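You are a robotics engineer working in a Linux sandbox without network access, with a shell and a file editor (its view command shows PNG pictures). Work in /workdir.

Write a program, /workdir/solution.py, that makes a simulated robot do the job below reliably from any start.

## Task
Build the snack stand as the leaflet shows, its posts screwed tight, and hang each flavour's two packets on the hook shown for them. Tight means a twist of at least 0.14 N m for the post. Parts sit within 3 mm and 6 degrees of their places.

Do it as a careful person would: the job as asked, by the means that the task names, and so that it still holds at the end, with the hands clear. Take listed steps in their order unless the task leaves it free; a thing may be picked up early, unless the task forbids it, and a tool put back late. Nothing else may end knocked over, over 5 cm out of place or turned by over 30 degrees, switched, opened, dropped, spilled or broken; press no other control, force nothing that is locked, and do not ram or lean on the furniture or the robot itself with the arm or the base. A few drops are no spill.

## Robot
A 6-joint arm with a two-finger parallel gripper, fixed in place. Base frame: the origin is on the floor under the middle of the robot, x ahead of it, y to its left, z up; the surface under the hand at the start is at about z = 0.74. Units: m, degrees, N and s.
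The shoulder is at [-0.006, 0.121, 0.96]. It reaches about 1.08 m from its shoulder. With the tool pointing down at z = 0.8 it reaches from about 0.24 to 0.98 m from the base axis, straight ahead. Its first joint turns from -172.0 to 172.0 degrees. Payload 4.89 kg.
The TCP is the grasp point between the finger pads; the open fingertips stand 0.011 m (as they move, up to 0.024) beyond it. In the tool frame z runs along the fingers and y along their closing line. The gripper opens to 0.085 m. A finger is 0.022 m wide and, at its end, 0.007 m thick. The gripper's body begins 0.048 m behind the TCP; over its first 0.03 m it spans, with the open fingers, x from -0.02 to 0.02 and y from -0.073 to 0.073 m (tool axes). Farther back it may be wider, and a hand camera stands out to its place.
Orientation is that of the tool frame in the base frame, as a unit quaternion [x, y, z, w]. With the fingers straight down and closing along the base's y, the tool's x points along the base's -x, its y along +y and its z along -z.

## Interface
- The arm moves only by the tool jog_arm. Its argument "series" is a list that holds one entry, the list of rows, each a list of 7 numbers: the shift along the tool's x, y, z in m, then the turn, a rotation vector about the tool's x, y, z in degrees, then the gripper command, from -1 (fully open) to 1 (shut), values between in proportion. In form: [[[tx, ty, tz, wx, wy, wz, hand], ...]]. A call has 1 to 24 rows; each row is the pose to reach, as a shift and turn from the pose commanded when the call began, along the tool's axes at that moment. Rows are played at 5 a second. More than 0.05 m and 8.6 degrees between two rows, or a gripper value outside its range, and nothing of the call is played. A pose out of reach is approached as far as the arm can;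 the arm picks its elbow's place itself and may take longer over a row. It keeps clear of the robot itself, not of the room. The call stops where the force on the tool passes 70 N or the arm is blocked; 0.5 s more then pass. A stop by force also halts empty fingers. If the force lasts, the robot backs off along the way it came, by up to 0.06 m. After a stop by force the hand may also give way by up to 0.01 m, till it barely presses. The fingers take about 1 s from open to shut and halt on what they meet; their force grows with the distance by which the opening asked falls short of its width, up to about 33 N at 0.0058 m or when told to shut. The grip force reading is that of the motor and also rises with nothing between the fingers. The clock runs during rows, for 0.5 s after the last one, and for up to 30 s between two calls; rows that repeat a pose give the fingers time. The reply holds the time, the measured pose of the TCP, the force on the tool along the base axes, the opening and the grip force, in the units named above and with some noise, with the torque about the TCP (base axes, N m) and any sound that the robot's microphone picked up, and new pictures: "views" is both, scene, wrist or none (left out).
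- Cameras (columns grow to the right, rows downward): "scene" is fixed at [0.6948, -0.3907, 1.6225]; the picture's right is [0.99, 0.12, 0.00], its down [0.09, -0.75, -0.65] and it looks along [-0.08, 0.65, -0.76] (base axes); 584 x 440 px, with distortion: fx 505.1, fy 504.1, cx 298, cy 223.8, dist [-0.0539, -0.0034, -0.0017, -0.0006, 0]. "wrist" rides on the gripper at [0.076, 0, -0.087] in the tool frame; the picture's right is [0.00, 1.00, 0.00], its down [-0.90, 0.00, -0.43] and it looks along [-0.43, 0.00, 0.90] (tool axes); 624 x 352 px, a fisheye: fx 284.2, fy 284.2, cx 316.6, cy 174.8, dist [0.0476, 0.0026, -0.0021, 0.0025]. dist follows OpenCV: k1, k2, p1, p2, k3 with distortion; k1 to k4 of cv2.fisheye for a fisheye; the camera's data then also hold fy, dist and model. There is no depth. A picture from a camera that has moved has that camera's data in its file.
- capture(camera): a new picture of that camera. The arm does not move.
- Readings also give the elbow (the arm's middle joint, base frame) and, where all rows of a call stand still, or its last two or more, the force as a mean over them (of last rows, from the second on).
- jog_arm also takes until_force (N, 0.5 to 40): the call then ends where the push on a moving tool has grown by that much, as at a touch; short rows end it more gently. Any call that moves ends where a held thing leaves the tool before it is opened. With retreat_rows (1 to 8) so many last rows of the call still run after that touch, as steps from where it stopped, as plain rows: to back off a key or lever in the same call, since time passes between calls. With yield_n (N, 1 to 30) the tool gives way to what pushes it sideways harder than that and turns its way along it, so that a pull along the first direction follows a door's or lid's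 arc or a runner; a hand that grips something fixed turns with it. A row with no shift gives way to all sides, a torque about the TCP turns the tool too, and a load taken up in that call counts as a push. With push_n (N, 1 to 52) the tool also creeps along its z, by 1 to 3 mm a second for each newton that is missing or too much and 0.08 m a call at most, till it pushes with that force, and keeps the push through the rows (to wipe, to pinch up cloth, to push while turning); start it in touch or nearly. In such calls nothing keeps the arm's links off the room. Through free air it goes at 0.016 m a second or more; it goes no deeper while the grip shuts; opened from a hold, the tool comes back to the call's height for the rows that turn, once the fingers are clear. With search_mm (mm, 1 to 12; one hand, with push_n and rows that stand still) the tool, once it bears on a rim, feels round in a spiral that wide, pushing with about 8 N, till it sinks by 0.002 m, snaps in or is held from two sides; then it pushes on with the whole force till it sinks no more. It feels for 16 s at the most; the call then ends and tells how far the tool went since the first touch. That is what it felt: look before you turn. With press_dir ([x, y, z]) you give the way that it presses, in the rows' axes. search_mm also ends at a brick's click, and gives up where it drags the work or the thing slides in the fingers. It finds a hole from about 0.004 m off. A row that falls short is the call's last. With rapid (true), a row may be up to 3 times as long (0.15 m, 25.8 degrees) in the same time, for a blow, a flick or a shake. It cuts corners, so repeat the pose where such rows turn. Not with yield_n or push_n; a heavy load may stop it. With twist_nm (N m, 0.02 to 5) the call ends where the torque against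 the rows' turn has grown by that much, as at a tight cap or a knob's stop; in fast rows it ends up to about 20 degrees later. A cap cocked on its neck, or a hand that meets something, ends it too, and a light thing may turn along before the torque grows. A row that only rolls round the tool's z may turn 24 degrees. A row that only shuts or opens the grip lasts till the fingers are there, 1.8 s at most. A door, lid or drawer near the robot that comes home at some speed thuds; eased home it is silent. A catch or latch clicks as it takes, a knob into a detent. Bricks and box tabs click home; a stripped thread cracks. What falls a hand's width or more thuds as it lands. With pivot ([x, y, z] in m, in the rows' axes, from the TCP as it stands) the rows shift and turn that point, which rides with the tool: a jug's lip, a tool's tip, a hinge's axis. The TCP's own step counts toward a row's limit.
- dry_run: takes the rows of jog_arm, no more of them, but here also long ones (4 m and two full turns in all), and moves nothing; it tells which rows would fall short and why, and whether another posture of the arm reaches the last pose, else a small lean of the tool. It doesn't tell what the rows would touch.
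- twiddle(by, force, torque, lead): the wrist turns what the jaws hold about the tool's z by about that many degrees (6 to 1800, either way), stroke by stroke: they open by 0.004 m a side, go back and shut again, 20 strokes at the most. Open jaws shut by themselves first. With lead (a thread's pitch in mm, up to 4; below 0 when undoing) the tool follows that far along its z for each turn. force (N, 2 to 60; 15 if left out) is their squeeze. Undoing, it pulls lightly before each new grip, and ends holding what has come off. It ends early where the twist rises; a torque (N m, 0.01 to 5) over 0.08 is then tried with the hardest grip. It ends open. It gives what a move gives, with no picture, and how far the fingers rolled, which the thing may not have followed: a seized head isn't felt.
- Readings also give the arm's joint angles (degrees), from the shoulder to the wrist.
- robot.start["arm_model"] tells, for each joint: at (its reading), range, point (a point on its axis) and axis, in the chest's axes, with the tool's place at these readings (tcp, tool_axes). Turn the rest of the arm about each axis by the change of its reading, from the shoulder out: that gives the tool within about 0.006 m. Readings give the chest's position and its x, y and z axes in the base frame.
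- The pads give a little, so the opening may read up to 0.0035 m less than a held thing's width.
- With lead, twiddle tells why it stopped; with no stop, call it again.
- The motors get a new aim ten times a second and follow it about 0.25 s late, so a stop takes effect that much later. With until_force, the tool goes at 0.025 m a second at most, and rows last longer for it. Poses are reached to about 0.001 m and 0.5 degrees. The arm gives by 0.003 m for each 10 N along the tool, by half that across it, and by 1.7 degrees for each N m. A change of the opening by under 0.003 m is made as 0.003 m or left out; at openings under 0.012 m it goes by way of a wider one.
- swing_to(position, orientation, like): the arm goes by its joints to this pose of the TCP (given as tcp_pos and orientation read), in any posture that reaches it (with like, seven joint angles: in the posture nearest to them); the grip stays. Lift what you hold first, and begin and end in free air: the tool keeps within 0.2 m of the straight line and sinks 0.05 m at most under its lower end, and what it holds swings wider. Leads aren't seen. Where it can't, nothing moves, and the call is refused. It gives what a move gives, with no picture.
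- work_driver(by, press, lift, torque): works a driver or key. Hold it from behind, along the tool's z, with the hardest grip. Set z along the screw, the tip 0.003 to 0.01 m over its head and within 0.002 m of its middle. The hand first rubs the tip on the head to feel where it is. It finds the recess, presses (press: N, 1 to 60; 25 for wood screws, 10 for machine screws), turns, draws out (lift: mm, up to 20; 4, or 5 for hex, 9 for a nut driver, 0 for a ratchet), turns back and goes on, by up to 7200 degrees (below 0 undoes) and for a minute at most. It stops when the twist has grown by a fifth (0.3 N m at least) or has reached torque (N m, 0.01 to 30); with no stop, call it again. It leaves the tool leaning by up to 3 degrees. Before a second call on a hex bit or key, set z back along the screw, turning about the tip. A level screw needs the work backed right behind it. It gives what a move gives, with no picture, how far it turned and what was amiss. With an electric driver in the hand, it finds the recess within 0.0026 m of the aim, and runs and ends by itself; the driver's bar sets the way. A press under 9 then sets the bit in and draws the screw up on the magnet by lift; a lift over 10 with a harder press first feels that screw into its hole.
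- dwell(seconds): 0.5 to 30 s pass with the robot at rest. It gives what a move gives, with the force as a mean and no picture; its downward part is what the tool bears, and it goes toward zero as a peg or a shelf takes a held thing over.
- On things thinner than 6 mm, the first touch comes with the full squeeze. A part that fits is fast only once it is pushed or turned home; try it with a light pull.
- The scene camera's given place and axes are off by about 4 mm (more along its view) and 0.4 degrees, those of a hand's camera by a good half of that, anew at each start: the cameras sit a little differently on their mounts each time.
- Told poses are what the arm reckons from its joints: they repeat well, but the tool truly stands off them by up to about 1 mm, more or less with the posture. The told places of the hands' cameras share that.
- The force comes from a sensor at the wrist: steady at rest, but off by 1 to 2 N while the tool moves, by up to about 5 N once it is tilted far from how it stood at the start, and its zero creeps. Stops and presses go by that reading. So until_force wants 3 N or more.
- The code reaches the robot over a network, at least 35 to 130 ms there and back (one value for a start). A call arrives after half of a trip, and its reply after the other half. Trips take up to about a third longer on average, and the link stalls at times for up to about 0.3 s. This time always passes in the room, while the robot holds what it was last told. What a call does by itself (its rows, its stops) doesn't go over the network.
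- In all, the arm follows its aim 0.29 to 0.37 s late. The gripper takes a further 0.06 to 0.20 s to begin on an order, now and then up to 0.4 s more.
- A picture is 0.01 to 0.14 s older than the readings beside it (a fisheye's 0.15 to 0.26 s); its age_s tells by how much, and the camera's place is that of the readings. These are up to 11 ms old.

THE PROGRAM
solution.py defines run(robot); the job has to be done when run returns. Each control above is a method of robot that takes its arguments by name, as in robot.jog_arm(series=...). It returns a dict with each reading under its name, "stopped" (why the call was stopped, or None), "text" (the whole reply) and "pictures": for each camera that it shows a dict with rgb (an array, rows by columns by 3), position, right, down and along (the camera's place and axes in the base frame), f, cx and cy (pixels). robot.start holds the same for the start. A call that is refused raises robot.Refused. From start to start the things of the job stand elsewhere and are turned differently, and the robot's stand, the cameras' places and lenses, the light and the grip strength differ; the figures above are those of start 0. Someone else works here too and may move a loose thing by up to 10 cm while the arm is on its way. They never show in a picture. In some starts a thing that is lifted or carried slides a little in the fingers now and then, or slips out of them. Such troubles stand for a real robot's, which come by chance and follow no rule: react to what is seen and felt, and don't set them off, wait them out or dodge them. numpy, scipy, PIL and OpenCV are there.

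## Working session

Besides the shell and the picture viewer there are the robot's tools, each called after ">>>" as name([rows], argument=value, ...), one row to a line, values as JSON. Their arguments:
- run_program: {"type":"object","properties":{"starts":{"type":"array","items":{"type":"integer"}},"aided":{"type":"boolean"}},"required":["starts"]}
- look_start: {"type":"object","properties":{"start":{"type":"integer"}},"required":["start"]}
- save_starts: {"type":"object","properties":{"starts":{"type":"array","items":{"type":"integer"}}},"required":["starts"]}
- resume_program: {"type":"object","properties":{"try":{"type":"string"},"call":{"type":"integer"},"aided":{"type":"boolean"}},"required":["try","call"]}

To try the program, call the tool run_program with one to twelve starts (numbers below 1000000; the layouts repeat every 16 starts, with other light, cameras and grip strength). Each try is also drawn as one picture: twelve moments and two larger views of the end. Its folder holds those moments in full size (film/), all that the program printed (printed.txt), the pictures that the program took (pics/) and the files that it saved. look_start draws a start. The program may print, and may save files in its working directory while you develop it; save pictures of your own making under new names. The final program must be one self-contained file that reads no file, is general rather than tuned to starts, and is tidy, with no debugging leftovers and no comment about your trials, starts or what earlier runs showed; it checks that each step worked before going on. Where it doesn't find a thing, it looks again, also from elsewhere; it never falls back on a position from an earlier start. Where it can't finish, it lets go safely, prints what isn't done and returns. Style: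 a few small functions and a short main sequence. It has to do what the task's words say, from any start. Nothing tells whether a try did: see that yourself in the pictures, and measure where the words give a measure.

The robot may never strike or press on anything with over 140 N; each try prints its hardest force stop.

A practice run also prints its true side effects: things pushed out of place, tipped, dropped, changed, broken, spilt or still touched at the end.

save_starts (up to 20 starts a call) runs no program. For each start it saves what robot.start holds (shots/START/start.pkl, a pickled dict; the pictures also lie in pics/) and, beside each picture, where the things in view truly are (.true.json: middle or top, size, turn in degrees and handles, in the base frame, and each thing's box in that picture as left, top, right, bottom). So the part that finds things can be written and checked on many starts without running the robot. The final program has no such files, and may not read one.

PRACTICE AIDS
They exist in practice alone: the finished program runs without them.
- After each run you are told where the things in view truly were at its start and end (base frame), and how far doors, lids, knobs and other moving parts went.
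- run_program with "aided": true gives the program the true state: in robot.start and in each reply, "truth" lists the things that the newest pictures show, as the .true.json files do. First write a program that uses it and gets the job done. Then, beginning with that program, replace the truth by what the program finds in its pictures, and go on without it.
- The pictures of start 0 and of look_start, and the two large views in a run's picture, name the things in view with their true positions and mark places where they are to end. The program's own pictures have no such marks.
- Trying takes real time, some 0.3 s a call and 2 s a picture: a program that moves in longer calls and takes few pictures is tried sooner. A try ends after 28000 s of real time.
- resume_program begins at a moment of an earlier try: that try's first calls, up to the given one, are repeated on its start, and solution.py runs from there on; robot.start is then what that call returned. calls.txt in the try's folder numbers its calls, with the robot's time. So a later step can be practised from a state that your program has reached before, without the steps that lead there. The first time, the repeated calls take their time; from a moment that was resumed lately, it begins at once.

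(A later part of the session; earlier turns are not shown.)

```bash
cd /workdir && cat src/g_bench.py src/h_hand.py src/i_job.py
```

```text
# ---------------------------------------------------------------- keeping track of the things

COUNTS = {**dict.fromkeys(FIXTURES, 1), "post": 2, "rail": 1, "sign": 1, "hook": 3, **dict.fromkeys(FLAVOURS, 2)}
# Where the camera looks from, as (yaw, pitch, distance): on a tour, round a place, and close to one thing.
TOUR = {"hook board": [(-20, 0, 0.37), (40, -10, 0.35)],
        "foot": [(110, 0, 0.36), (10, 20, 0.4), (0, -15, 0.33), (-110, 0, 0.36)],
        "packet board": [(-90, 0, 0.42), (-30, 10, 0.42), (30, 0, 0.42), (90, 0, 0.42)]}
ROUND = [(-100, 0, 0.38), (-45, 15, 0.38), (0, -15, 0.38), (45, 15, 0.38), (100, 0, 0.38)]
CLOSE = [(120, 5, 0.26), (40, 10, 0.26), (0, -20, 0.23), (-40, 10, 0.26), (-120, 5, 0.26)]
# How things may be set down on the table, as (cost, pose): upright, or lying on the way there.
PARKED = {
    **dict.fromkeys(("post", "rail", "sign"), [(0, shift())]),
    "hook": [(0, shift(z=19.7) @ turn("x", 7)), (10, shift(z=6.5) @ turn("x", -90)),
             (10, shift(z=9) @ turn("y", 90)), (10, shift(z=9) @ turn("y", -90))],
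    **dict.fromkeys(FLAVOURS, [(0, shift()), (10, shift(0, -54, 8.5) @ turn("x", -90)),
                               (10, shift(0, 54, 8.5) @ turn("x", 90))]),
}


class Bench:
    """The things on the table as last seen, and the hand that moves among them."""

    def __init__(self, robot):
        self.arm, self.lens = Arm(robot), Lens()
        self.stand, self.others = [], []  # the stand begins with its foot
        self.table = None  # a chart of the whole table
        self.target = None  # the thing that the hand went for last
        self.grasp = self.hold = None  # hold is the tool's pose in the target's frame while it is held

    @property
    def things(self):
        return self.stand + self.others

    def missing(self):
        counts = {kind: count - sum(thing.kind == kind for thing in self.things) for kind, count in COUNTS.items()}
        return {kind: count for kind, count in counts.items() if count > 0}

    def forget(self, thing):
        self.others = [other for other in self.others if other is not thing]

    def ceiling(self):
        """The height above which everything but the leaflet is cleared."""
        return TABLE + (0.26 if any(thing.kind == "sign" for thing in self.stand) else 0.205)

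    def room(self, *more):
        return Room(self.stand, self.others + list(more), self.ceiling())

    def load(self):
        """Points of the hand and of what it holds, in the tool's frame."""
        held = [carry(inverse(self.hold), part.corners) for part in self.target.parts] if self.arm.carried else []
        return np.concatenate([hand_corners(self.arm.opening), *held])

    def rise(self):
        self.arm.follow(ascent(self.arm.aim, self.load(), self.ceiling()), stride=30)

    def travel(self, tool, opening=None, descend=True):
        """Goes up, across above everything, and down to the pose."""
        self.rise()
        self.arm.opening = opening or self.arm.opening
        load, height = self.load(), self.ceiling()
        down = ascent(lifted(tool, load, 0), load, height)[::-1]
        self.arm.follow([lifted(step, load, height) for step in crossing(self.arm.aim, down[0])])
        if descend:
            self.arm.follow(down, stride=30)

    def look(self):
        return View(self.arm.picture(), self.lens)

    def view(self, point, yaw, pitch, distance, room=None):
        """A picture of a point, taken toward the bearing yaw; from below the ceiling only where a room allows it."""
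        tool = turn("z", yaw) @ DOWN @ turn("y", -pitch)
        tool[:3, 3] = point - tool[:3, :3] @ (np.array([-0.43, 0, 0.903]) * distance + (0.076, 0, -0.087))
        tool = lifted(rolled(tool, np.clip(Posture(tool).roll, -150, 150)), hand_corners(WIDE), TABLE + 0.13)
        way = ascent(tool, hand_corners(WIDE), self.ceiling())
        self.travel(tool, WIDE, descend=room and all(room.allows(step, WIDE) for step in way))
        return self.look()

    def views(self, point, stations, turned=0, room=None):
        return [self.view(point, bearing(point) + yaw + turned, *rest, room) for yaw, *rest in stations]

    def tour(self, turned=0):
        return [view for kind, stations in TOUR.items() for thing in self.things if thing.kind == kind
                for view in self.views(thing.point(z=25), stations, turned)]

    def chart(self, views, centre, half):
        return Chart(views, centre, half, [thing for thing in self.things if thing.kind not in FLAT])

    def survey(self):
        """Finds the foot and the boards from high up, then everything from nearer by."""
        views = []
        for bearings in ((60, 20, -20), (-60, 0, 40, 100)):
            views += [self.view(carry(turn("z", yaw), np.array([0.75, 0, TABLE])), yaw, 5, 0.58) for yaw in bearings]
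            self.lens.balance(views)
            chart = Chart(views, (0.3, 0), 1.0)
            self.stand = find("foot", 1, chart, [])
            self.others = [thing for kind in BOARDS for thing in find(kind, 1, chart, self.stand)]
            if len(self.things) == 3:
                break
        if not self.stand:
            raise Trouble("the foot is nowhere to be seen")
        views = self.tour()
        self.lens.balance(views)
        calibrate(self.lens, self.stand[0], views)
        self.others, self.table = [], Chart(views, self.stand[0].point(), 0.62)
        for kind, count in COUNTS.items():
            self.others += find(kind, count, self.table, self.things)
        self.locate_stand(self.table)
        if self.missing():
            self.search(self.chart(views, self.stand[0].point(), 0.62))

    def search(self, chart):
        """Looks closely at what in a chart may be the missing things, and adopts the likeliest."""
        for kind, count in self.missing().items():
            if kind in FIXTURES:
                self.others += find(kind, count, Chart(chart.views, self.stand[0].point(), 0.7), self.things)
                continue
            trials = []
            for guess in find_anyhow(kind, count + 2, chart, self.things):
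                if sum(share > SURE for share, _ in trials) < count:
                    views = self.views(guess.centre(), CLOSE, room=self.room(guess))
                    near = self.chart(views, guess.centre(), np.ptp(guess.skin(), axis=0).max() / 2 + 0.06)
                    known = self.things + [thing for share, thing in trials if share > SURE]
                    trials += [(thing.share, thing) for thing in find_anyhow(kind, 1, near, known)]
            self.others += best_of(trials, count, self.things)

    def locate_stand(self, chart):
        """Sets the stand, with all that is on it, where and which way round it fits best."""
        relative = [inverse(self.stand[0].pose) @ thing.pose for thing in self.stand]
        feet, trials = self.stand[:1] + [foot for _, foot in itertools.islice(guesses(chart, "foot"), 1)], []
        for foot, yaw in itertools.product(feet, (0, 180)):
            place = foot.pose @ turn("z", yaw)
            group = [Thing(thing.kind, place @ local) for thing, local in zip(self.stand, relative)]
            trials.append((np.nan_to_num(measure(group, chart.views, self.others, LEVEL)), group))
        share, group = max(trials, key=lambda trial: trial[0])
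        if share < GONE:
            raise Trouble("the stand is nowhere to be seen")
        for thing, twin in zip(self.stand, group):
            thing.pose = twin.pose

    def is_gone(self, thing, views):
        """Whether the views should show the thing where it was, and do not; follows it if it was only nudged."""
        scene, twin = [other for other in self.things[1:] if other is not thing], Thing(thing.kind, thing.pose)
        share = measure([Thing(thing.kind, thing.pose)], views, scene, (1, 1, 1, 1, 1, 1), reaches=(3, 2))
        if fit(twin, views, scene, LEVEL if thing.kind in FIXTURES else LOOSE) > max(share + 0.1, 0.6):
            thing.pose = twin.pose
            return False
        return share < GONE

    def review(self, place=None, turned=0):
        """Looks round a place, or over the whole table, for whatever is no longer where it was."""
        if place is None:
            centre, half, views = self.stand[0].point(), 0.62, self.tour(turned + 35)
        else:
            centre, half = np.r_[place[:2], TABLE + 0.02], 0.3
            views = self.views(centre, ROUND, turned)
        if np.linalg.norm(self.stand[0].point() - centre) < 0.25:
            self.locate_stand(Chart(views, self.stand[0].point(), 0.3))
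        self.others = [thing for thing in self.others if not self.is_gone(thing, views)]
        self.search(self.chart(views, centre, half))

    def parkings(self, thing, shunned=()):
        """Goals on the bare table, well within reach and away from the stand and the shunned things."""
        chart = self.table
        bare = (cv2.blur(chart.level("table", 0), (5, 5)) > 130).astype(np.uint8)
        for other in self.things:
            if other is not thing:
                cells = cv2.convexHull(((other.skin() - chart.origin)[:, 1::-1] / chart.CELL).astype(np.int32))
                cv2.fillConvexPoly(bare, cells, 0)
                cv2.polylines(bare, [cells], True, 0, 40 if other.kind == "foot" or other in shunned else 1)
        gaps = cv2.distanceTransform(bare, cv2.DIST_L2, 5) * chart.CELL
        spots = chart.origin + np.argwhere(gaps[::6, ::6, None] > 0.03) * 6 * chart.CELL
        spots = spots[abs(np.linalg.norm(spots[:, :2], axis=1) - 0.66) < 0.17]
        goals = []
        for (cost, rest), yaw in itertools.product(PARKED[thing.kind], range(0, 360, 30)):
            turned = turn("z", yaw) @ rest
            cells = (spots[:, None] + Thing(thing.kind, turned).skin()[::7] - chart.origin)[..., :2] / chart.CELL
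            room = gaps[tuple(np.clip(cells.astype(int), 0, chart.size - 1).T)].min(0)
            costs = np.linalg.norm(spots - self.stand[0].point(), axis=1) - 10 * np.minimum(room, 0.05) + 0.5
            goals += [Goal([pose(spots[i] + z * MM * UP) @ turned for z in (50, 8, 0)], cost=cost + costs[i])
                      for i in np.argsort(costs)[:37:12] if room[i] > 0.02]
        return goals


# ---------------------------------------------------------------- handling

NUDGES = [(0, 0), (0, 1), (0, -1), (1.5, 0), (-1.5, 0), (1.5, 2), (-1.5, -2), (-1.5, 2), (1.5, -2)]
# How far from its place a thing may be, in millimetres, and yet be on its way in rather than caught.
SLACK = {"post": 5.5, "rail": 10, "sign": 9, "hook": 8.5, **dict.fromkeys(FLAVOURS, 10)}


def reach_for(bench, thing, grasp):
    """Brings the open fingers round a thing, after seeing that it is still there."""
    arm, mounted = bench.arm, thing in bench.stand
    bench.target, bench.grasp = thing, grasp
    bench.travel(thing.pose @ grasp.tool @ grasp.back, grasp.opening)
    group, spreads = (bench.stand, LEVEL) if mounted else ([thing], (8, 8, 0.3, 0.5, 0.5, 8))
    before = thing.pose
    if not measure(group, [bench.look()], bench.things[1:], spreads) > (GONE / 2 if thing.share > SURE else GONE):
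        thing.pose = thing.pose if mounted else before
        bench.forget(thing)
        raise Trouble(f"the {thing.kind} is not where it was")
    thing.set_on_table()
    tool = thing.pose @ grasp.tool
    arm.settle(tool @ grasp.back)
    if arm.follow([tool], stride=4, until_force=4):
        if np.linalg.norm((arm.tool - tool)[:3, 3]) > 2 * MM:
            let_go(bench, grasp.opening)
            raise Trouble(f"the fingers met something at the {thing.kind}")
        arm.follow([shift(z=1.5) @ arm.aim])


def let_go(bench, opening):
    """Opens the fingers and draws them back."""
    bench.hold = None
    bench.arm.grip(opening)
    bench.arm.follow([bench.arm.aim @ bench.grasp.back], stride=10)


def take(bench, thing, grasp):
    arm = bench.arm
    reach_for(bench, thing, grasp)
    x, _, z = carry(inverse(thing.pose @ grasp.tool), arm.tool[:3, 3]) / MM
    arm.grip(grasp.closing)
    if not arm.grips(grasp.width):
        let_go(bench, grasp.opening)
        bench.forget(thing)
        raise Trouble(f"the fingers did not close on the {thing.kind}")
    bench.hold, thing.share = grasp.tool @ shift(x, 0, z), 0
    if arm.follow([shift(z=30) @ arm.aim], stride=4, until_force=15):
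        raise Trouble(f"the {thing.kind} is caught")
    arm.carried = grasp.width


def measure_held(bench, view):
    """Sees how far the thing has slid down between the pads, and how far it has swung."""
    thing, tool, soft = bench.target, view.hand.pose, bench.target.kind in FLAVOURS
    frame = tool @ turn("y", np.degrees(np.arctan2(-tool[2, 0], -tool[2, 2]))) @ shift(z=15)
    spreads = (2, 0.3, 4, 0.5, 8, 2) if soft else (0.3, 0.3, 3, 0.3, 1 if bench.grasp.cost >= ROUGH else 0.2, 0.1)
    scene, trials = [other for other in bench.things if other is not thing], []
    for slide, swing in grid((0, 4), (0, -15, 15) if soft else 0):
        twin = Thing(thing.kind, frame @ shift(z=slide) @ turn("y", swing) @ inverse(frame) @ tool @ inverse(bench.hold))
        share = np.nan_to_num(measure([twin], [view], scene, spreads, frame))
        trials.append((share - slide / 60 - abs(swing) / 250, twin.pose))
    share, where = max(trials, key=lambda trial: trial[0])
    if share > GONE / 2:
        bench.hold = inverse(where) @ tool
    thing.pose = tool @ inverse(bench.hold)


def take_aim(bench, goal):
    """Measures the held thing and its goal in one picture."""
    view = bench.look()
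    measure_held(bench, view)
    if goal.base and measure(bench.stand, [view], bench.things, (3, 3, 0, 0, 0, 1)) < GONE:
        raise Trouble("the stand is not where it was")
    if goal.base and goal.base.kind == "hook":
        measure([goal.base], [view], bench.things, (0.5, 0.3, 0.3, 0.5, 0.3, 3), goal.base.pose)


def shortfall(bench, goal):
    """How far the held thing is from its rest, in millimetres along the goal's axes."""
    return carry(inverse(goal.poses()[-1]), (bench.arm.tool @ inverse(bench.hold))[:3, 3]) / MM


def touch_down(bench, goal):
    bench.arm.follow([shift(z=-4 - shortfall(bench, goal)[2]) @ bench.arm.aim], stride=2.5, until_force=4)


def saddle(bench, goal):
    """Rubs a hook across the rail till its legs slip over, then along it till it drops between the pips."""
    along, across, _ = goal.poses()[-1][:3, :3].T * MM
    for sweep, height in [(2.5 * across, SLACK["hook"])] * 3 + [(4 * along, 2)]:
        if height < shortfall(bench, goal)[2] < (30 if height > 2 else SLACK["hook"]):
            bench.arm.rub(sweep)
            touch_down(bench, goal)


def put(bench, goal):
    """Feels the held thing into its place, trying again a little aside if it catches, and lets go."""
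    arm, thing = bench.arm, bench.target
    bench.travel(goal.poses()[0] @ bench.hold)
    for nudge in NUDGES:
        take_aim(bench, goal)
        way = [step @ shift(*nudge) @ bench.hold for step in goal.poses()]
        arm.settle(way[1])
        hanging = goal.seat and thing.kind in FLAVOURS
        arm.follow(way[2:] if hanging else [shift(z=-4) @ way[-1]], stride=2.5, until_force=4)
        if not goal.seat:
            break
        if thing.kind == "hook":
            saddle(bench, goal)
        measure_held(bench, bench.look())
        error = carry(inverse(goal.poses()[-1]), thing.point(z=93 * hanging)) / MM - (0, 0, 93 * hanging)
        if np.linalg.norm(error) < SLACK[thing.kind] and shortfall(bench, goal)[2] < SLACK[thing.kind]:
            break
        arm.follow(way[-2::-1] if hanging and error[1] > -30 else way[1::-1], stride=6)
    else:
        raise Trouble(f"the {thing.kind} does not go in")
    thing.pose = goal.poses()[-1]
    let_go(bench, bench.grasp.release)


def set_down(bench):
    """Lowers whatever is in the fingers till it bears, and lets go."""
    arm = bench.arm
    arm.grip(bench.grasp.closing)
    if arm.grips(max(arm.width, 2)):
        depth = carry(arm.aim, hand_corners(round(arm.width)))[:, 2].min() - TABLE
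        with contextlib.suppress(Trouble):
            arm.follow([pose(-depth * UP) @ arm.aim], stride=4, until_force=3)
    bench.target.pose = arm.tool @ inverse(bench.hold)
    bench.forget(bench.target)
    let_go(bench, bench.grasp.opening)


def empty_hand(bench):
    """Parks what is still safely held, or else lets go where the hand is."""
    arm, thing = bench.arm, bench.target
    if arm.carried and arm.grips(arm.carried):
        room, goals = bench.room(), sorted(bench.parkings(thing), key=lambda goal: goal.cost)
        goal = next((goal for goal in goals if room.allows_putting(thing, bench.grasp, goal, bench.hold)), None)
        if goal:
            put(bench, goal)
    if bench.hold is not None:
        set_down(bench)


def attempt(bench, action, *arguments):
    """Runs an action; after trouble it empties the hand and looks round."""
    try:
        return action(bench, *arguments)
    except Trouble as trouble:
        print("Looking again:", trouble)
    places = []
    for _ in range(3):
        places.insert(0, bench.target.centre() if bench.hold is None else bench.arm.tool[:3, 3])
        with contextlib.suppress(Trouble):
            empty_hand(bench)
            return bench.review(places[0])
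    raise Trouble("the table cannot be made out any more")


# ---------------------------------------------------------------- the stand

class Seat:
    """A place on the stand. The way in is a list of offsets from it; on is the seat that carries it."""

    def __init__(self, name, kind, place, way, on=None):
        self.name, self.kind, self.place, self.way, self.on = name, kind, place, way, on
        self.thing, self.done = None, False

    def base(self, bench):
        return self.on.thing if self.on else bench.stand[0]

    def goals(self, bench):
        yaws = {"post": range(0, 360, 30), "hook": [0]}.get(self.kind, (0, 180))
        return [Goal([self.place @ shift(0, y, z) @ turn("z", yaw) for y, z in self.way], self.base(bench), self)
                for yaw in yaws]


def leaflet_steps():
    """The seats, step by step as the leaflet shows them."""
    def above(*heights):
        return [(0, height) for height in heights]

    posts = [[Seat(f"{side} post", "post", shift(x, 37.5, 9), above(45, 17, 5))]
             for side, x in zip(("left", "right"), ENDS)]
    rail = Seat("rail", "rail", shift(0, 37.5, 139), above(55, 41, 0))
    hooks = [Seat(f"hook for the {colour} packets", "hook", shift(x, 37.5, 159), above(40, 26, 0))
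             for colour, x in zip(FLAVOURS, SEATS)]
    rounds = [[Seat(f"{which} {colour} packet", colour, shift(0, -out, -107.5),
                    [(out - 110, 7), (out - 92, 7), (out - 80, 6.5), (out - 68, 3.5), (0, 3.5), (0, 1)], hook)
               for colour, hook in zip(FLAVOURS, hooks)] for which, out in (("first", 22), ("second", 46))]
    sign = Seat("sign", "sign", shift(0, 37.5, 159), above(35, 21, 0))
    return [*posts, [rail], hooks, *rounds, [sign]]


# For each kind: the height of the point to look at, and how far (mm) and skew (degrees) it may sit.
CHECKS = {"post": (110, 3, 5), "rail": (0, 2.5, 4), "hook": (0, 2.8, 8), "sign": (30, 2.5, 4),
          **dict.fromkeys(FLAVOURS, (80, 18, 15))}


def inspect(bench, seat, thing, raised=0):
    """Sees from two sides whether the thing sits in the seat."""
    height, far, skew = CHECKS[thing.kind]
    facing = bearing(bench.stand[0].pose[:3, 1])
    views = [bench.view(thing.point(z=height), facing + side, 10, 0.25) for side in (-45, 45)]
    measure(bench.stand, views, bench.things, (3, 3, 0, 0, 0, 1))
    share = measure([thing], views, bench.things, (4, 4, 4, 4, 4, 0 if thing.kind == "post" else 4))
    wanted = seat.base(bench).pose @ seat.place @ shift(z=raised)
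    wanted = wanted if wanted[:3, 0] @ thing.pose[:3, 0] > 0 else wanted @ turn("z", 180)
    if not (share > GONE and np.linalg.norm((thing.pose - wanted)[:3, 3]) < far * MM
            and angle(wanted[:3, 2], thing.pose[:3, 2]) < skew):
        raise Trouble(f"the {seat.name} is not in its place")
    if thing.kind in ("post", "rail", "sign"):
        thing.pose = wanted


def move(bench, thing, grasp, goal):
    take(bench, thing, grasp)
    put(bench, goal)
    if goal.seat:
        inspect(bench, goal.seat, thing, 5 if thing.kind == "post" else 0)
        bench.forget(thing)
        bench.stand.append(thing)
        goal.seat.thing, goal.seat.done = thing, thing.kind != "post"


def screw_tight(bench, seat):
    post, room = seat.thing, bench.room()
    upright = [grasp for grasp in grasps("post") if grasp.cost == 0 and room.allows_taking(post, grasp)]
    if not upright:
        raise Trouble(f"the {seat.name} is out of reach")
    reach_for(bench, post, min(upright, key=lambda grasp: abs(Posture(post.pose @ grasp.tool).roll + 40)))
    tight = any(bench.arm.tighten() for _ in range(5))
    let_go(bench, bench.grasp.opening)
    if not tight:
        raise Trouble(f"the {seat.name} does not come tight")
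    post.pose = post.pose @ shift(z=-5)
    inspect(bench, seat, post)
    seat.done = True


def neighbours(bench, things, reach):
    """The loose things that lie within so many millimetres of these, the nearest first."""
    gaps = {other: min((thing.distances(other.skin()).min() for thing in things), default=reach)
            for other in bench.others if other.kind in PARKED and other not in things}
    return sorted((other for other in gaps if gaps[other] < reach), key=gaps.get)


def clear_foot(bench):
    """Stands the packets that lie on or against the foot on the bare table."""
    for _ in range(8):
        litter = [thing for thing in neighbours(bench, bench.stand[:1], 20) if thing.kind in FLAVOURS]
        plan = bench.room().plan([(thing, bench.parkings(thing)) for thing in litter])
        if not plan:
            return
        attempt(bench, move, *plan)


def choose(bench, seats):
    """The next move toward filling the seats: straight there, by way of the table, or clearing a neighbour."""
    room = bench.room()
    choices = [(thing, seat.goals(bench)) for seat in seats for thing in bench.others if thing.kind == seat.kind]
    wanted = list(dict.fromkeys(thing for thing, _ in choices))
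    plan = room.plan(choices) or room.plan([(thing, bench.parkings(thing)) for thing in wanted])
    for other in neighbours(bench, wanted + bench.stand[:1], 45) if wanted else ():
        plan = plan or room.plan([(other, bench.parkings(other, wanted))])
    return plan


def fill(bench, seats):
    """Does one step of the leaflet; tells whether it is done."""
    searches = 0
    for _ in range(6 * len(seats) + 6):
        empty = [seat for seat in seats if not seat.done]
        if not empty:
            return True
        if empty[0].thing:
            attempt(bench, screw_tight, empty[0])
        elif plan := choose(bench, empty):
            attempt(bench, move, *plan)
        elif (searches := searches + 1) < 4:
            attempt(bench, Bench.review, None, 40 * searches - 40)
    return all(seat.done for seat in seats)


def run(robot):
    bench, steps = Bench(robot), leaflet_steps()
    try:
        bench.survey()
        clear_foot(bench)
        for seats in steps:
            if not fill(bench, seats):
                break
        bench.rise()
    except (Trouble, robot.Refused) as trouble:
        print("Stopped:", trouble)
    left = [seat.name for seats in steps for seat in seats if not seat.done]
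    print("Not done: " + ", ".join(left) if left else "The stand is built and filled.")
```

```bash
cd /workdir && cat dev/shim.py dev/fake.py dev/data.py build.sh
```

```text
# ================================================================ DEV SHIM (never in the final file)
import sys as _sys, time as _time, pickle as _pickle, traceback as _tb, os as _os
_sys.path.insert(0, '/workdir/dev')
import data as _data
np.set_printoptions(suppress=True, linewidth=220, precision=2)
_G = globals(); _S = dict(n=0, t=0, truth=[], known={}, records=[], log=None, replies={}, last=None)

def log(*a):
    print(f"[{_S['n']:3d} {_S['t']:4.0f}s cpu{_time.process_time():4.0f}]", *a, file=_S['log'], flush=True)

class _Robot:
    def __init__(s, robot): s._r = robot; s.start = robot.start; s.Refused = robot.Refused
    def __getattr__(s, name):
        def call(**kw):
            r = getattr(s._r, name)(**kw); _S['n'] += 1; _S['t'] = r['time_s']; r['n'] = _S['n']; _S['last'] = r
            if r.get('pictures'):
                _S['replies'][_S['n']] = {k: r[k] for k in ('tcp_pos', 'orientation', 'gripper_width', 'gripper_force', 'time_s')}
                if r.get('truth'):
                    _S['replies'][_S['n']]['truth'] = r['truth']
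            if r['stopped'] or name == 'twiddle' or 'sound' in r['text'] or 'heard' in r['text']:
                skip = ('joint angles', 'elbow', 'joints allow', 'chest', 'truth', 'pictures', 'orientation', 'time_s')
                log('  ', name, '|', ' | '.join(l[:150] for l in r['text'].split('\n') if not l.startswith(skip)))
            return r
        return call

def _truth_error(thing, view):
    T = _S['replies'].get(view.n, {}).get('truth')
    if not T: return ''
    e = _data.nearest(_G, thing, [_data.from_truth(_G, t) for t in T if t['name'] in _data.KIND])
    return f'err {e[2]} {e[1]:.1f}deg' if e[1] < 999 else ''

_view_init = View.__init__
def _vi(self, reply, lens): _view_init(self, reply, lens); self.n = reply.get('n', 0)
View.__init__ = _vi

_measure = measure
def measure(group, views, scene, spreads, frame=None, reaches=(6, 4, 2, 2)):
    before = group[0].pose; f = pose(group[0].centre()) if frame is None else frame
    share = _measure(group, views, scene, spreads, frame, reaches)
    who = _sys._getframe(1).f_code.co_name
    if who == 'measure_held': return share
    if who != 'fit' or reaches == (3, 2) and _sys._getframe(2).f_code.co_name == 'find':
        step = untwist(inverse(f) @ group[0].pose @ inverse(before) @ f)
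        log(f'    {who} {group[0].kind}x{len(group)} v{[v.n for v in views] if len(views) < 4 else len(views)} share {share:.2f} step {step}', _truth_error(group[0], views[-1]), group[0].centre().round(3).tolist() if who == 'fit' else '')
    if who not in ('fit', 'is_gone'):
        _S['records'].append(dict(who=who, views=[v.n for v in views], seat=views[0].lens.seat, grey=views[0].lens.grey, share=share, before=before, spreads=spreads,
                                  group=[(t.kind, t.pose) for t in group], scene=[(t.kind, t.pose) for t in scene if t not in group]))
    return share

def _wrap(owner, name, text, after=None):
    old = owner[name] if isinstance(owner, dict) else getattr(owner, name)
    def new(*a, **k):
        if text: log(name, text(*a, **k))
        r = old(*a, **k)
        if after: after(r, *a, **k)
        return r
    owner.__setitem__(name, new) if isinstance(owner, dict) else setattr(owner, name, new)

def _about(t): return f'{t.kind}@{t.centre().round(3).tolist()} up{angle(t.pose[:3, 2], UP):.0f}'
_wrap(_G, 'take', lambda b, t, g: f'{_about(t)} cost {g.cost:.1f} lean {angle(-UP, (t.pose @ g.tool)[:3, 2]):.0f} roll {Posture(t.pose @ g.tool).roll:.0f}',
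      lambda r, b, t, g: log('   lifted width', b.arm.width, 'force', b.arm.reply['gripper_force'], b.arm.reply['contact_force']))
_wrap(_G, 'put', lambda b, g: f'{g.seat.name if g.seat else "park"} {g.poses()[-1][:3, 3].round(3).tolist()} up{angle(g.poses()[-1][:3, 2], UP):.0f} lean {angle(-UP, (g.poses()[-1] @ b.hold)[:3, 2]):.0f}')
_wrap(_G, 'empty_hand', lambda b: f'carried {b.arm.carried} hold {b.hold is not None}')
_wrap(_G, 'set_down', lambda b: '')
_wrap(Bench, 'review', lambda b, *a: str(a))
_wrap(_G, 'touch_down', None, lambda r, b, g: log('    touch_down', shortfall(b, g)))
_wrap(_G, 'saddle', lambda b, g: str(shortfall(b, g)))
_wrap(_G, 'find_anyhow', None, lambda r, k, n, c, kn: log('   find_anyhow', k, n, [v.n for v in c.views], [f'{_about(t)} {t.share:.2f} {_truth2(t, c.views)}' for t in r]))
def _truth2(thing, views):
    T = [t for v in views for t in _S['replies'].get(v.n, {}).get('truth', []) if _data.KIND.get(t['name']) == thing.kind]
    c = carry(thing.pose, np.array(_data.CENTRE[thing.kind]) * MM)
    t = min(T, key=lambda t: np.linalg.norm(c - t['centre']), default=None)
    return f"d{((c - t['centre']) / MM).round()} t{t['tilt']}" if t else ''
def print(*a, _p=print, **k):
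    if 'file' not in k: log('PRINT', *a)
    _p(*a, **k)
_wrap(_G, 'screw_tight', lambda b, s: s.name)
_wrap(Bench, 'search', lambda b, c: str(b.missing()), lambda r, b, c: log('   still missing', b.missing()))
_wrap(_G, 'calibrate', None, lambda r, lens, *a: log('seat', untwist(lens.seat), 'grey', lens.grey))
_mh = measure_held
def measure_held(b, view):
    before = b.hold; _mh(b, view); t = b.target
    log(f'    held {t.kind} v{view.n} step(tool)', untwist(inverse(b.hold) @ before), 'share %.2f' % _measure([Thing(t.kind, t.pose)], [view], [o for o in b.things if o is not t], (.1,) * 6, None, (2,)), _truth_error(t, view), _truth2(t, [view]))
    _S['records'].append(dict(who='held', views=[view.n], seat=view.lens.seat, grey=view.lens.grey, before=view.hand.pose @ inverse(before), group=[(t.kind, t.pose)], scene=[(o.kind, o.pose) for o in b.things if o is not t]))
_settle = Arm.settle
def _st(self, tool):
    n = _S['n']; _settle(self, tool); e = untwist(inverse(tool) @ self.tool); abs(e).max() > 1 and log('    settle left', e)
Arm.settle = _st

_run = run
def run(robot):
    _S['log'] = open('log.txt', 'w')
    try: _run(_Robot(robot))
    except Exception: log(_tb.format_exc()); print(_tb.format_exc()[-600:])
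    finally:
        log('end'); _pickle.dump((_S['records'], _S['replies']), open('records.pkl', 'wb'))
        print('calls', _S['n'], 'cpu', round(_time.process_time()))
"""kinematic dry test of planning and paths on the true layouts (no pictures)"""
import sys; sys.path.insert(0,'/workdir/dev')
from data import *
import time
g=loadsrc(); globals().update(g)
np.set_printoptions(suppress=True,linewidth=200,precision=3)
class Fake:
    class Refused(Exception): pass
    def __init__(s,T): s.T=T; s.w=85; s.t=0; s.calls=0; s.pics=0; s.start=s.reply(); s.worst={}; s.bench=None; s.hold=None
    def reply(s):
        return dict(tcp_pos=s.T[:3,3].copy(),orientation=Rotation.from_matrix(s.T[:3,:3]).as_quat(),gripper_width=s.w*MM,gripper_force=5,stopped=None,text='rose to the torque')
    def jog_arm(s,series,views,**kw):
        rows=np.array(series[0]); assert 1<=len(rows)<=24
        d=np.diff(np.r_[np.zeros((1,7)),rows],axis=0); assert np.linalg.norm(d[:,:3],axis=1).max()<=.05 and np.linalg.norm(d[:,3:6],axis=1).max()<=8.6,d
        T0=s.T; b=s.bench; s.w=(1-rows[-1,6])*42.5
        b.held=b.target if b.arm.carried else None
        if b.held: s.w=max(s.w,b.grasp.width-4*(b.grasp.closing>0))
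        elif s.hold and s.w<s.hold: s.w=s.hold-(2 if s.hold>10 else 0)
        for r in rows:
            P=T0@twist(np.r_[r[:3]*1000,r[3:6]])
            if 'until_force' in kw and b.held and s.goal and (P@inverse(b.hold))[2,3]<s.goal.poses()[-1][2,3]-.001: s.T=s.goal.poses()[-1]@b.hold; s.t+=3; return {**s.reply(),'stopped':TOUCHED}
            s.T=T0@twist(np.r_[r[:3]*1000,r[3:6]]); p=Posture(s.T)
            if p.stretch>.812 or abs(p.roll)>172: print('   REACH',p.stretch,p.roll,s.T[:3,3])
            if CHECK:
                hand=Thing('hand',s.T,hand_parts(round(s.w))+BULK); H=Thing(b.held.kind,s.T@inverse(b.hold)) if b.held else None
                for t in b.things:
                    if t is b.held or np.linalg.norm(t.centre()-s.T[:3,3])>.4: continue
                    sk=t.skin(); q=hand.distances(sk).min()
                    if not (s.hold and t is s.target): s.worst['hand-'+t.kind]=min(s.worst.get('hand-'+t.kind,99),q)
                    if H and 'until_force' not in kw and t not in b.stand: k=H.kind+'-'+t.kind; s.worst[k]=min(s.worst.get(k,99),H.distances(sk).min())
        s.t+=len(rows)*.2+.6; s.calls+=1; s.pics+=views!='none'
        return s.reply()
    def twiddle(s,**kw): s.t+=110; s.w=36; return s.reply()
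class V:
    def __init__(s,reply,lens): s.hand=Thing('hand',tool_pose(reply),[0])
g['View']=V; g['measure_held']=lambda b,v:setattr(b.target,'pose',v.hand.pose@inverse(b.hold)); g['measure']=lambda *a,**k:1.0
def layout(k):
    T=truth(g,SURVEYS[k]); F=[t for t in T if t.kind=='foot'][0]; F.pose[2,3]=TABLE
    for t in T:
        if t.kind in FLAVOURS and t.pose[2,2]<.5:
            if F.distances(t.skin()).min()<-1.5 or t.skin()[:,2].min()<TABLE-.004:
                c=pose(t.centre()); yaw=pose(rotation=np.eye(3)); x=t.pose[:3,0]; tilt=angle(t.pose[:3,2],UP)-90
                alt=c@twist([0,0,0,*(x*0)])@inverse(c)@t.pose@shift(z=54)@turn('x',2*tilt*np.sign(t.pose[2,1]))@shift(z=-54)
                if F.distances(Thing(t.kind,alt).skin()).min()>F.distances(t.skin()).min(): t.pose=alt
    for t in T:
        if t.kind in FLAVOURS: t.set_on_table()
    return F,[t for t in T if t is not F]
CHECK='check' in sys.argv
def play(k,F,others,quiet=False):
    m,corner=pickle.load(open(f'/workdir/tmp/table{k}.pkl','rb'))
    fake=Fake(shift(450,364,1003)@DOWN); out=[]
    def survey(b):
        fake.bench=b; b.stand=[F]; b.others=others; b.tour(); b.table=Chart([],corner[:2]+.62,.62); b.table.levels['table',0]=m
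    Bench.survey=survey; Bench.review=lambda b,*a:print('   REVIEW',a)
    take0,put0=TAKE,PUT
    def take1(b,t,gr):
        fake.hold=gr.width; fake.target=t; out.append(f"{t.kind[:3]}[c{gr.cost:.1f} l{angle(-UP,(t.pose@gr.tool)[:3,2]):.0f}]"); take0(b,t,gr)
    def put1(b,goal):
        fake.goal=goal; P=goal.poses()[-1]; out.append(('>' if goal.seat else f'>PARK({P[0,3]:.2f},{P[1,3]:.2f},up{angle(P[:3,2],UP):.0f})')+' '); put0(b,goal)
    g['take'],g['put']=take1,put1
    t0=time.process_time(); run(fake)
    print(k,f'cpu {time.process_time()-t0:.0f} sim {fake.t:.0f} calls {fake.calls} pics {fake.pics}',''.join(out).replace('[c0.0 l0]',''),{k:round(float(v),1) for k,v in fake.worst.items() if v<3})
TAKE,PUT=take,put
if __name__=='__main__':
    for k in range(int(sys.argv[1]),int(sys.argv[2])): play(k,*layout(k))
"""dev helpers: datasets and truth -> Things"""
import sys,glob,json,pickle,re,numpy as np,cv2
sys.path.insert(0,'/workdir/dev')
from cam import stack
def loadsrc(*names):
    g={}
    for f in sorted(glob.glob('/workdir/src/*.py')):
        if not names or f.split('/')[-1][0] in names: exec(compile(open(f).read(),f,'exec'),g)
    return g
def pic(path):
    d=json.load(open(path[:-4]+'.json')); d['rgb']=cv2.imread(path)[:,:,::-1].copy(); return d
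SURVEYS=sorted(glob.glob('/workdir/runs/00[67]_*'),key=lambda s:int(s.split('start')[1]))
KIND={'stand foot':'foot','hook rail':'rail','saddle hook':'hook','aloo sev packet':'blue','pudina mix packet':'black','ratlami sev packet':'orange','head sign':'sign','post':'post','hook board':'hook board','stand leaflet':'leaflet','packet board':'packet board'}
CENTRE={'foot':(0,0,11.5),'rail':(0,0,12),'hook':(0,-37.5,-1),'blue':(0,0,54),'black':(0,0,54),'orange':(0,0,54),'sign':(0,0,36.5),'post':(0,0,83.5),'hook board':(0,0,20),'leaflet':(0,0,132.5),'packet board':(0,0,14)}
def from_truth(g,t):
    k=KIND[t['name']]
    T=g['pose'](t['centre'])@g['turn']('z',t['yaw'])@g['turn']('x',(t['tilt'] if k=='hook' else -t['tilt']))@g['shift'](*(-np.array(CENTRE[k])))
    return g['Thing'](k,T)
def truth(g,d): return [from_truth(g,t) for t in json.load(open(d+'/truth.json'))]
def cam_pose(p):
    M=np.array([p['right'],p['down'],p['along']]).T; u,_,vt=np.linalg.svd(M); T=np.eye(4); T[:3,:3]=u@vt; T[:3,3]=p['position']; return T
def _nominal():
    from scipy.spatial.transform import Rotation
    L=[]
    for k in range(16):
        s=pickle.load(open(f'/workdir/shots/{k}/start.pkl','rb')); T=np.eye(4); T[:3,:3]=Rotation.from_quat(s['orientation']).as_matrix(); T[:3,3]=s['tcp_pos']
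        L.append(np.linalg.inv(T)@cam_pose(s['pictures']['wrist']))
    M=np.mean(L,0); u,_,vt=np.linalg.svd(M[:3,:3]); M[:3,:3]=u@vt
    return M,np.std(L,0)
try: NOMINAL=np.load('/workdir/tmp/nominal.npy')
except Exception:
    NOMINAL,sd=_nominal(); print(NOMINAL.round(5),sd.round(5)); np.save('/workdir/tmp/nominal.npy',NOMINAL)
def reply(path,width=0.0853,camera='wrist'):
    from scipy.spatial.transform import Rotation
    p=pic(path); T=cam_pose(p)@np.linalg.inv(NOMINAL)
    return {'pictures':{camera:p},'tcp_pos':T[:3,3],'orientation':Rotation.from_matrix(T[:3,:3]).as_quat(),'gripper_width':width}
def survey(d): return [reply(f) for f in sorted(glob.glob(d+'/pics/*wrist.png'))[1:]]
def overlay(g,view,things,scale=3,marks=(),gamma=0.75):
    im=cv2.resize((255*(view.rgb[:,:,::-1]/255.)**gamma).astype(np.uint8),None,fx=scale,fy=scale,interpolation=cv2.INTER_CUBIC)
    px=lambda uv:((uv+0.5)*scale-0.5)*16
    for t in things:
        eye=g['carry'](g['inverse'](t.pose),view.eye)
        for p in t.parts:
            for a,b in zip(*p.outline(eye)):
                uv=view.project(g['carry'](t.pose,a+(b-a)*np.linspace(0,1,8)[:,None]))
                if np.abs(uv).max()<900: cv2.polylines(im,[px(uv).astype(np.int32)],False,(0,255,0) if p.colour else (255,255,0),1,cv2.LINE_AA,4)
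    for uv in marks: cv2.circle(im,tuple(px(uv).astype(int)),20,(255,0,255),-1,cv2.LINE_AA,4)
    return cv2.rotate(im,cv2.ROTATE_180)
def err(g,P,t):
    turn,carry,MM=g['turn'],g['carry'],0.001
    c=np.array(CENTRE[t.kind])*MM; best=None; pk=t.kind in('blue','black','orange')
    for f in [np.eye(4)]+[turn('z',180)]*(pk or t.kind in ('rail','sign','post','hook board','packet board'))+[turn('x',180),turn('y',180)]*bool(pk and t.pose[2,2]<.5):
        a=g['angle'](P[:3,2],t.pose[:3,2]) if t.kind=='post' else np.linalg.norm(g['untwist'](g['inverse'](t.pose)@P@f)[3:])
        e=(np.linalg.norm(carry(P,c)-carry(t.pose,c))/MM,a,(carry(P,c)-carry(t.pose,c))/MM)
        if best is None or e[1]<best[1]: best=e
    return best
def nearest(g,thing,T):
    return min((err(g,thing.pose,t) for t in T if t.kind==thing.kind),key=lambda e:e[0],default=(999,999,np.zeros(3)))
class Run:
    """recorded run: r.view(n), r.truth(n), r.records"""
    def __init__(s,g,d):
        s.g=g; s.d=d if d.startswith('/') else '/workdir/runs/'+d
        s.records,s.replies=pickle.load(open(s.d+'/records.pkl','rb'))
        pics=sorted(glob.glob(s.d+'/pics/*_wrist.png'),key=lambda f:int(f.split('/')[-1].split('_')[0]))
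        s.pics=dict(zip(sorted(s.replies),pics[len(pics)-len(s.replies):]))
        s.lens=g['Lens']()
        if s.records: s.lens.seat,s.lens.grey=s.records[-1]['seat'],s.records[-1]['grey']
    def view(s,n):
        v=s.g['View']({**s.replies[n],'pictures':{'wrist':pic(s.pics[n])}},s.lens); v.n=n; return v
    def truth(s,n): return [from_truth(s.g,t) for t in s.replies[n].get('truth',[]) if t['name'] in KIND]
    def things(s,pairs): return [s.g['Thing'](k,p.copy()) for k,p in pairs]
def crop(g,view,im,point,scale,w=420,h=420):
    u,v=view.project(np.asarray(point)); H,W=im.shape[:2]; u,v=int(W-(u+.5)*scale),int(H-(v+.5)*scale)
    im=cv2.copyMakeBorder(im,h,h,w,w,cv2.BORDER_CONSTANT); u,v=np.clip(u,0,W),np.clip(v,0,H)
    return im[v+h//2:v+h//2+h,u+w//2:u+w//2+w].copy()
def mosaic(ims,cols,out,labels=None):
    ims=list(ims)
    for i,l in zip(ims,labels or []): cv2.putText(i,str(l),(4,14),0,0.5,(0,255,255),1)
    while len(ims)%cols: ims.append(ims[0]*0)
    cv2.imwrite(out,np.vstack([np.hstack(ims[i:i+cols]) for i in range(0,len(ims),cols)]))
#!/bin/bash
# build.sh [dev]: concatenates src into solution.py; "dev" appends the logging shim
cd /workdir; cat src/*.py > solution.py
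[ -n "$1" ] && cat dev/shim.py >> solution.py; [ -n "$2" ] && cat dev/$2.py >> solution.py
python3 -c "import ast;ast.parse(open('solution.py').read())" && wc -l solution.py
```

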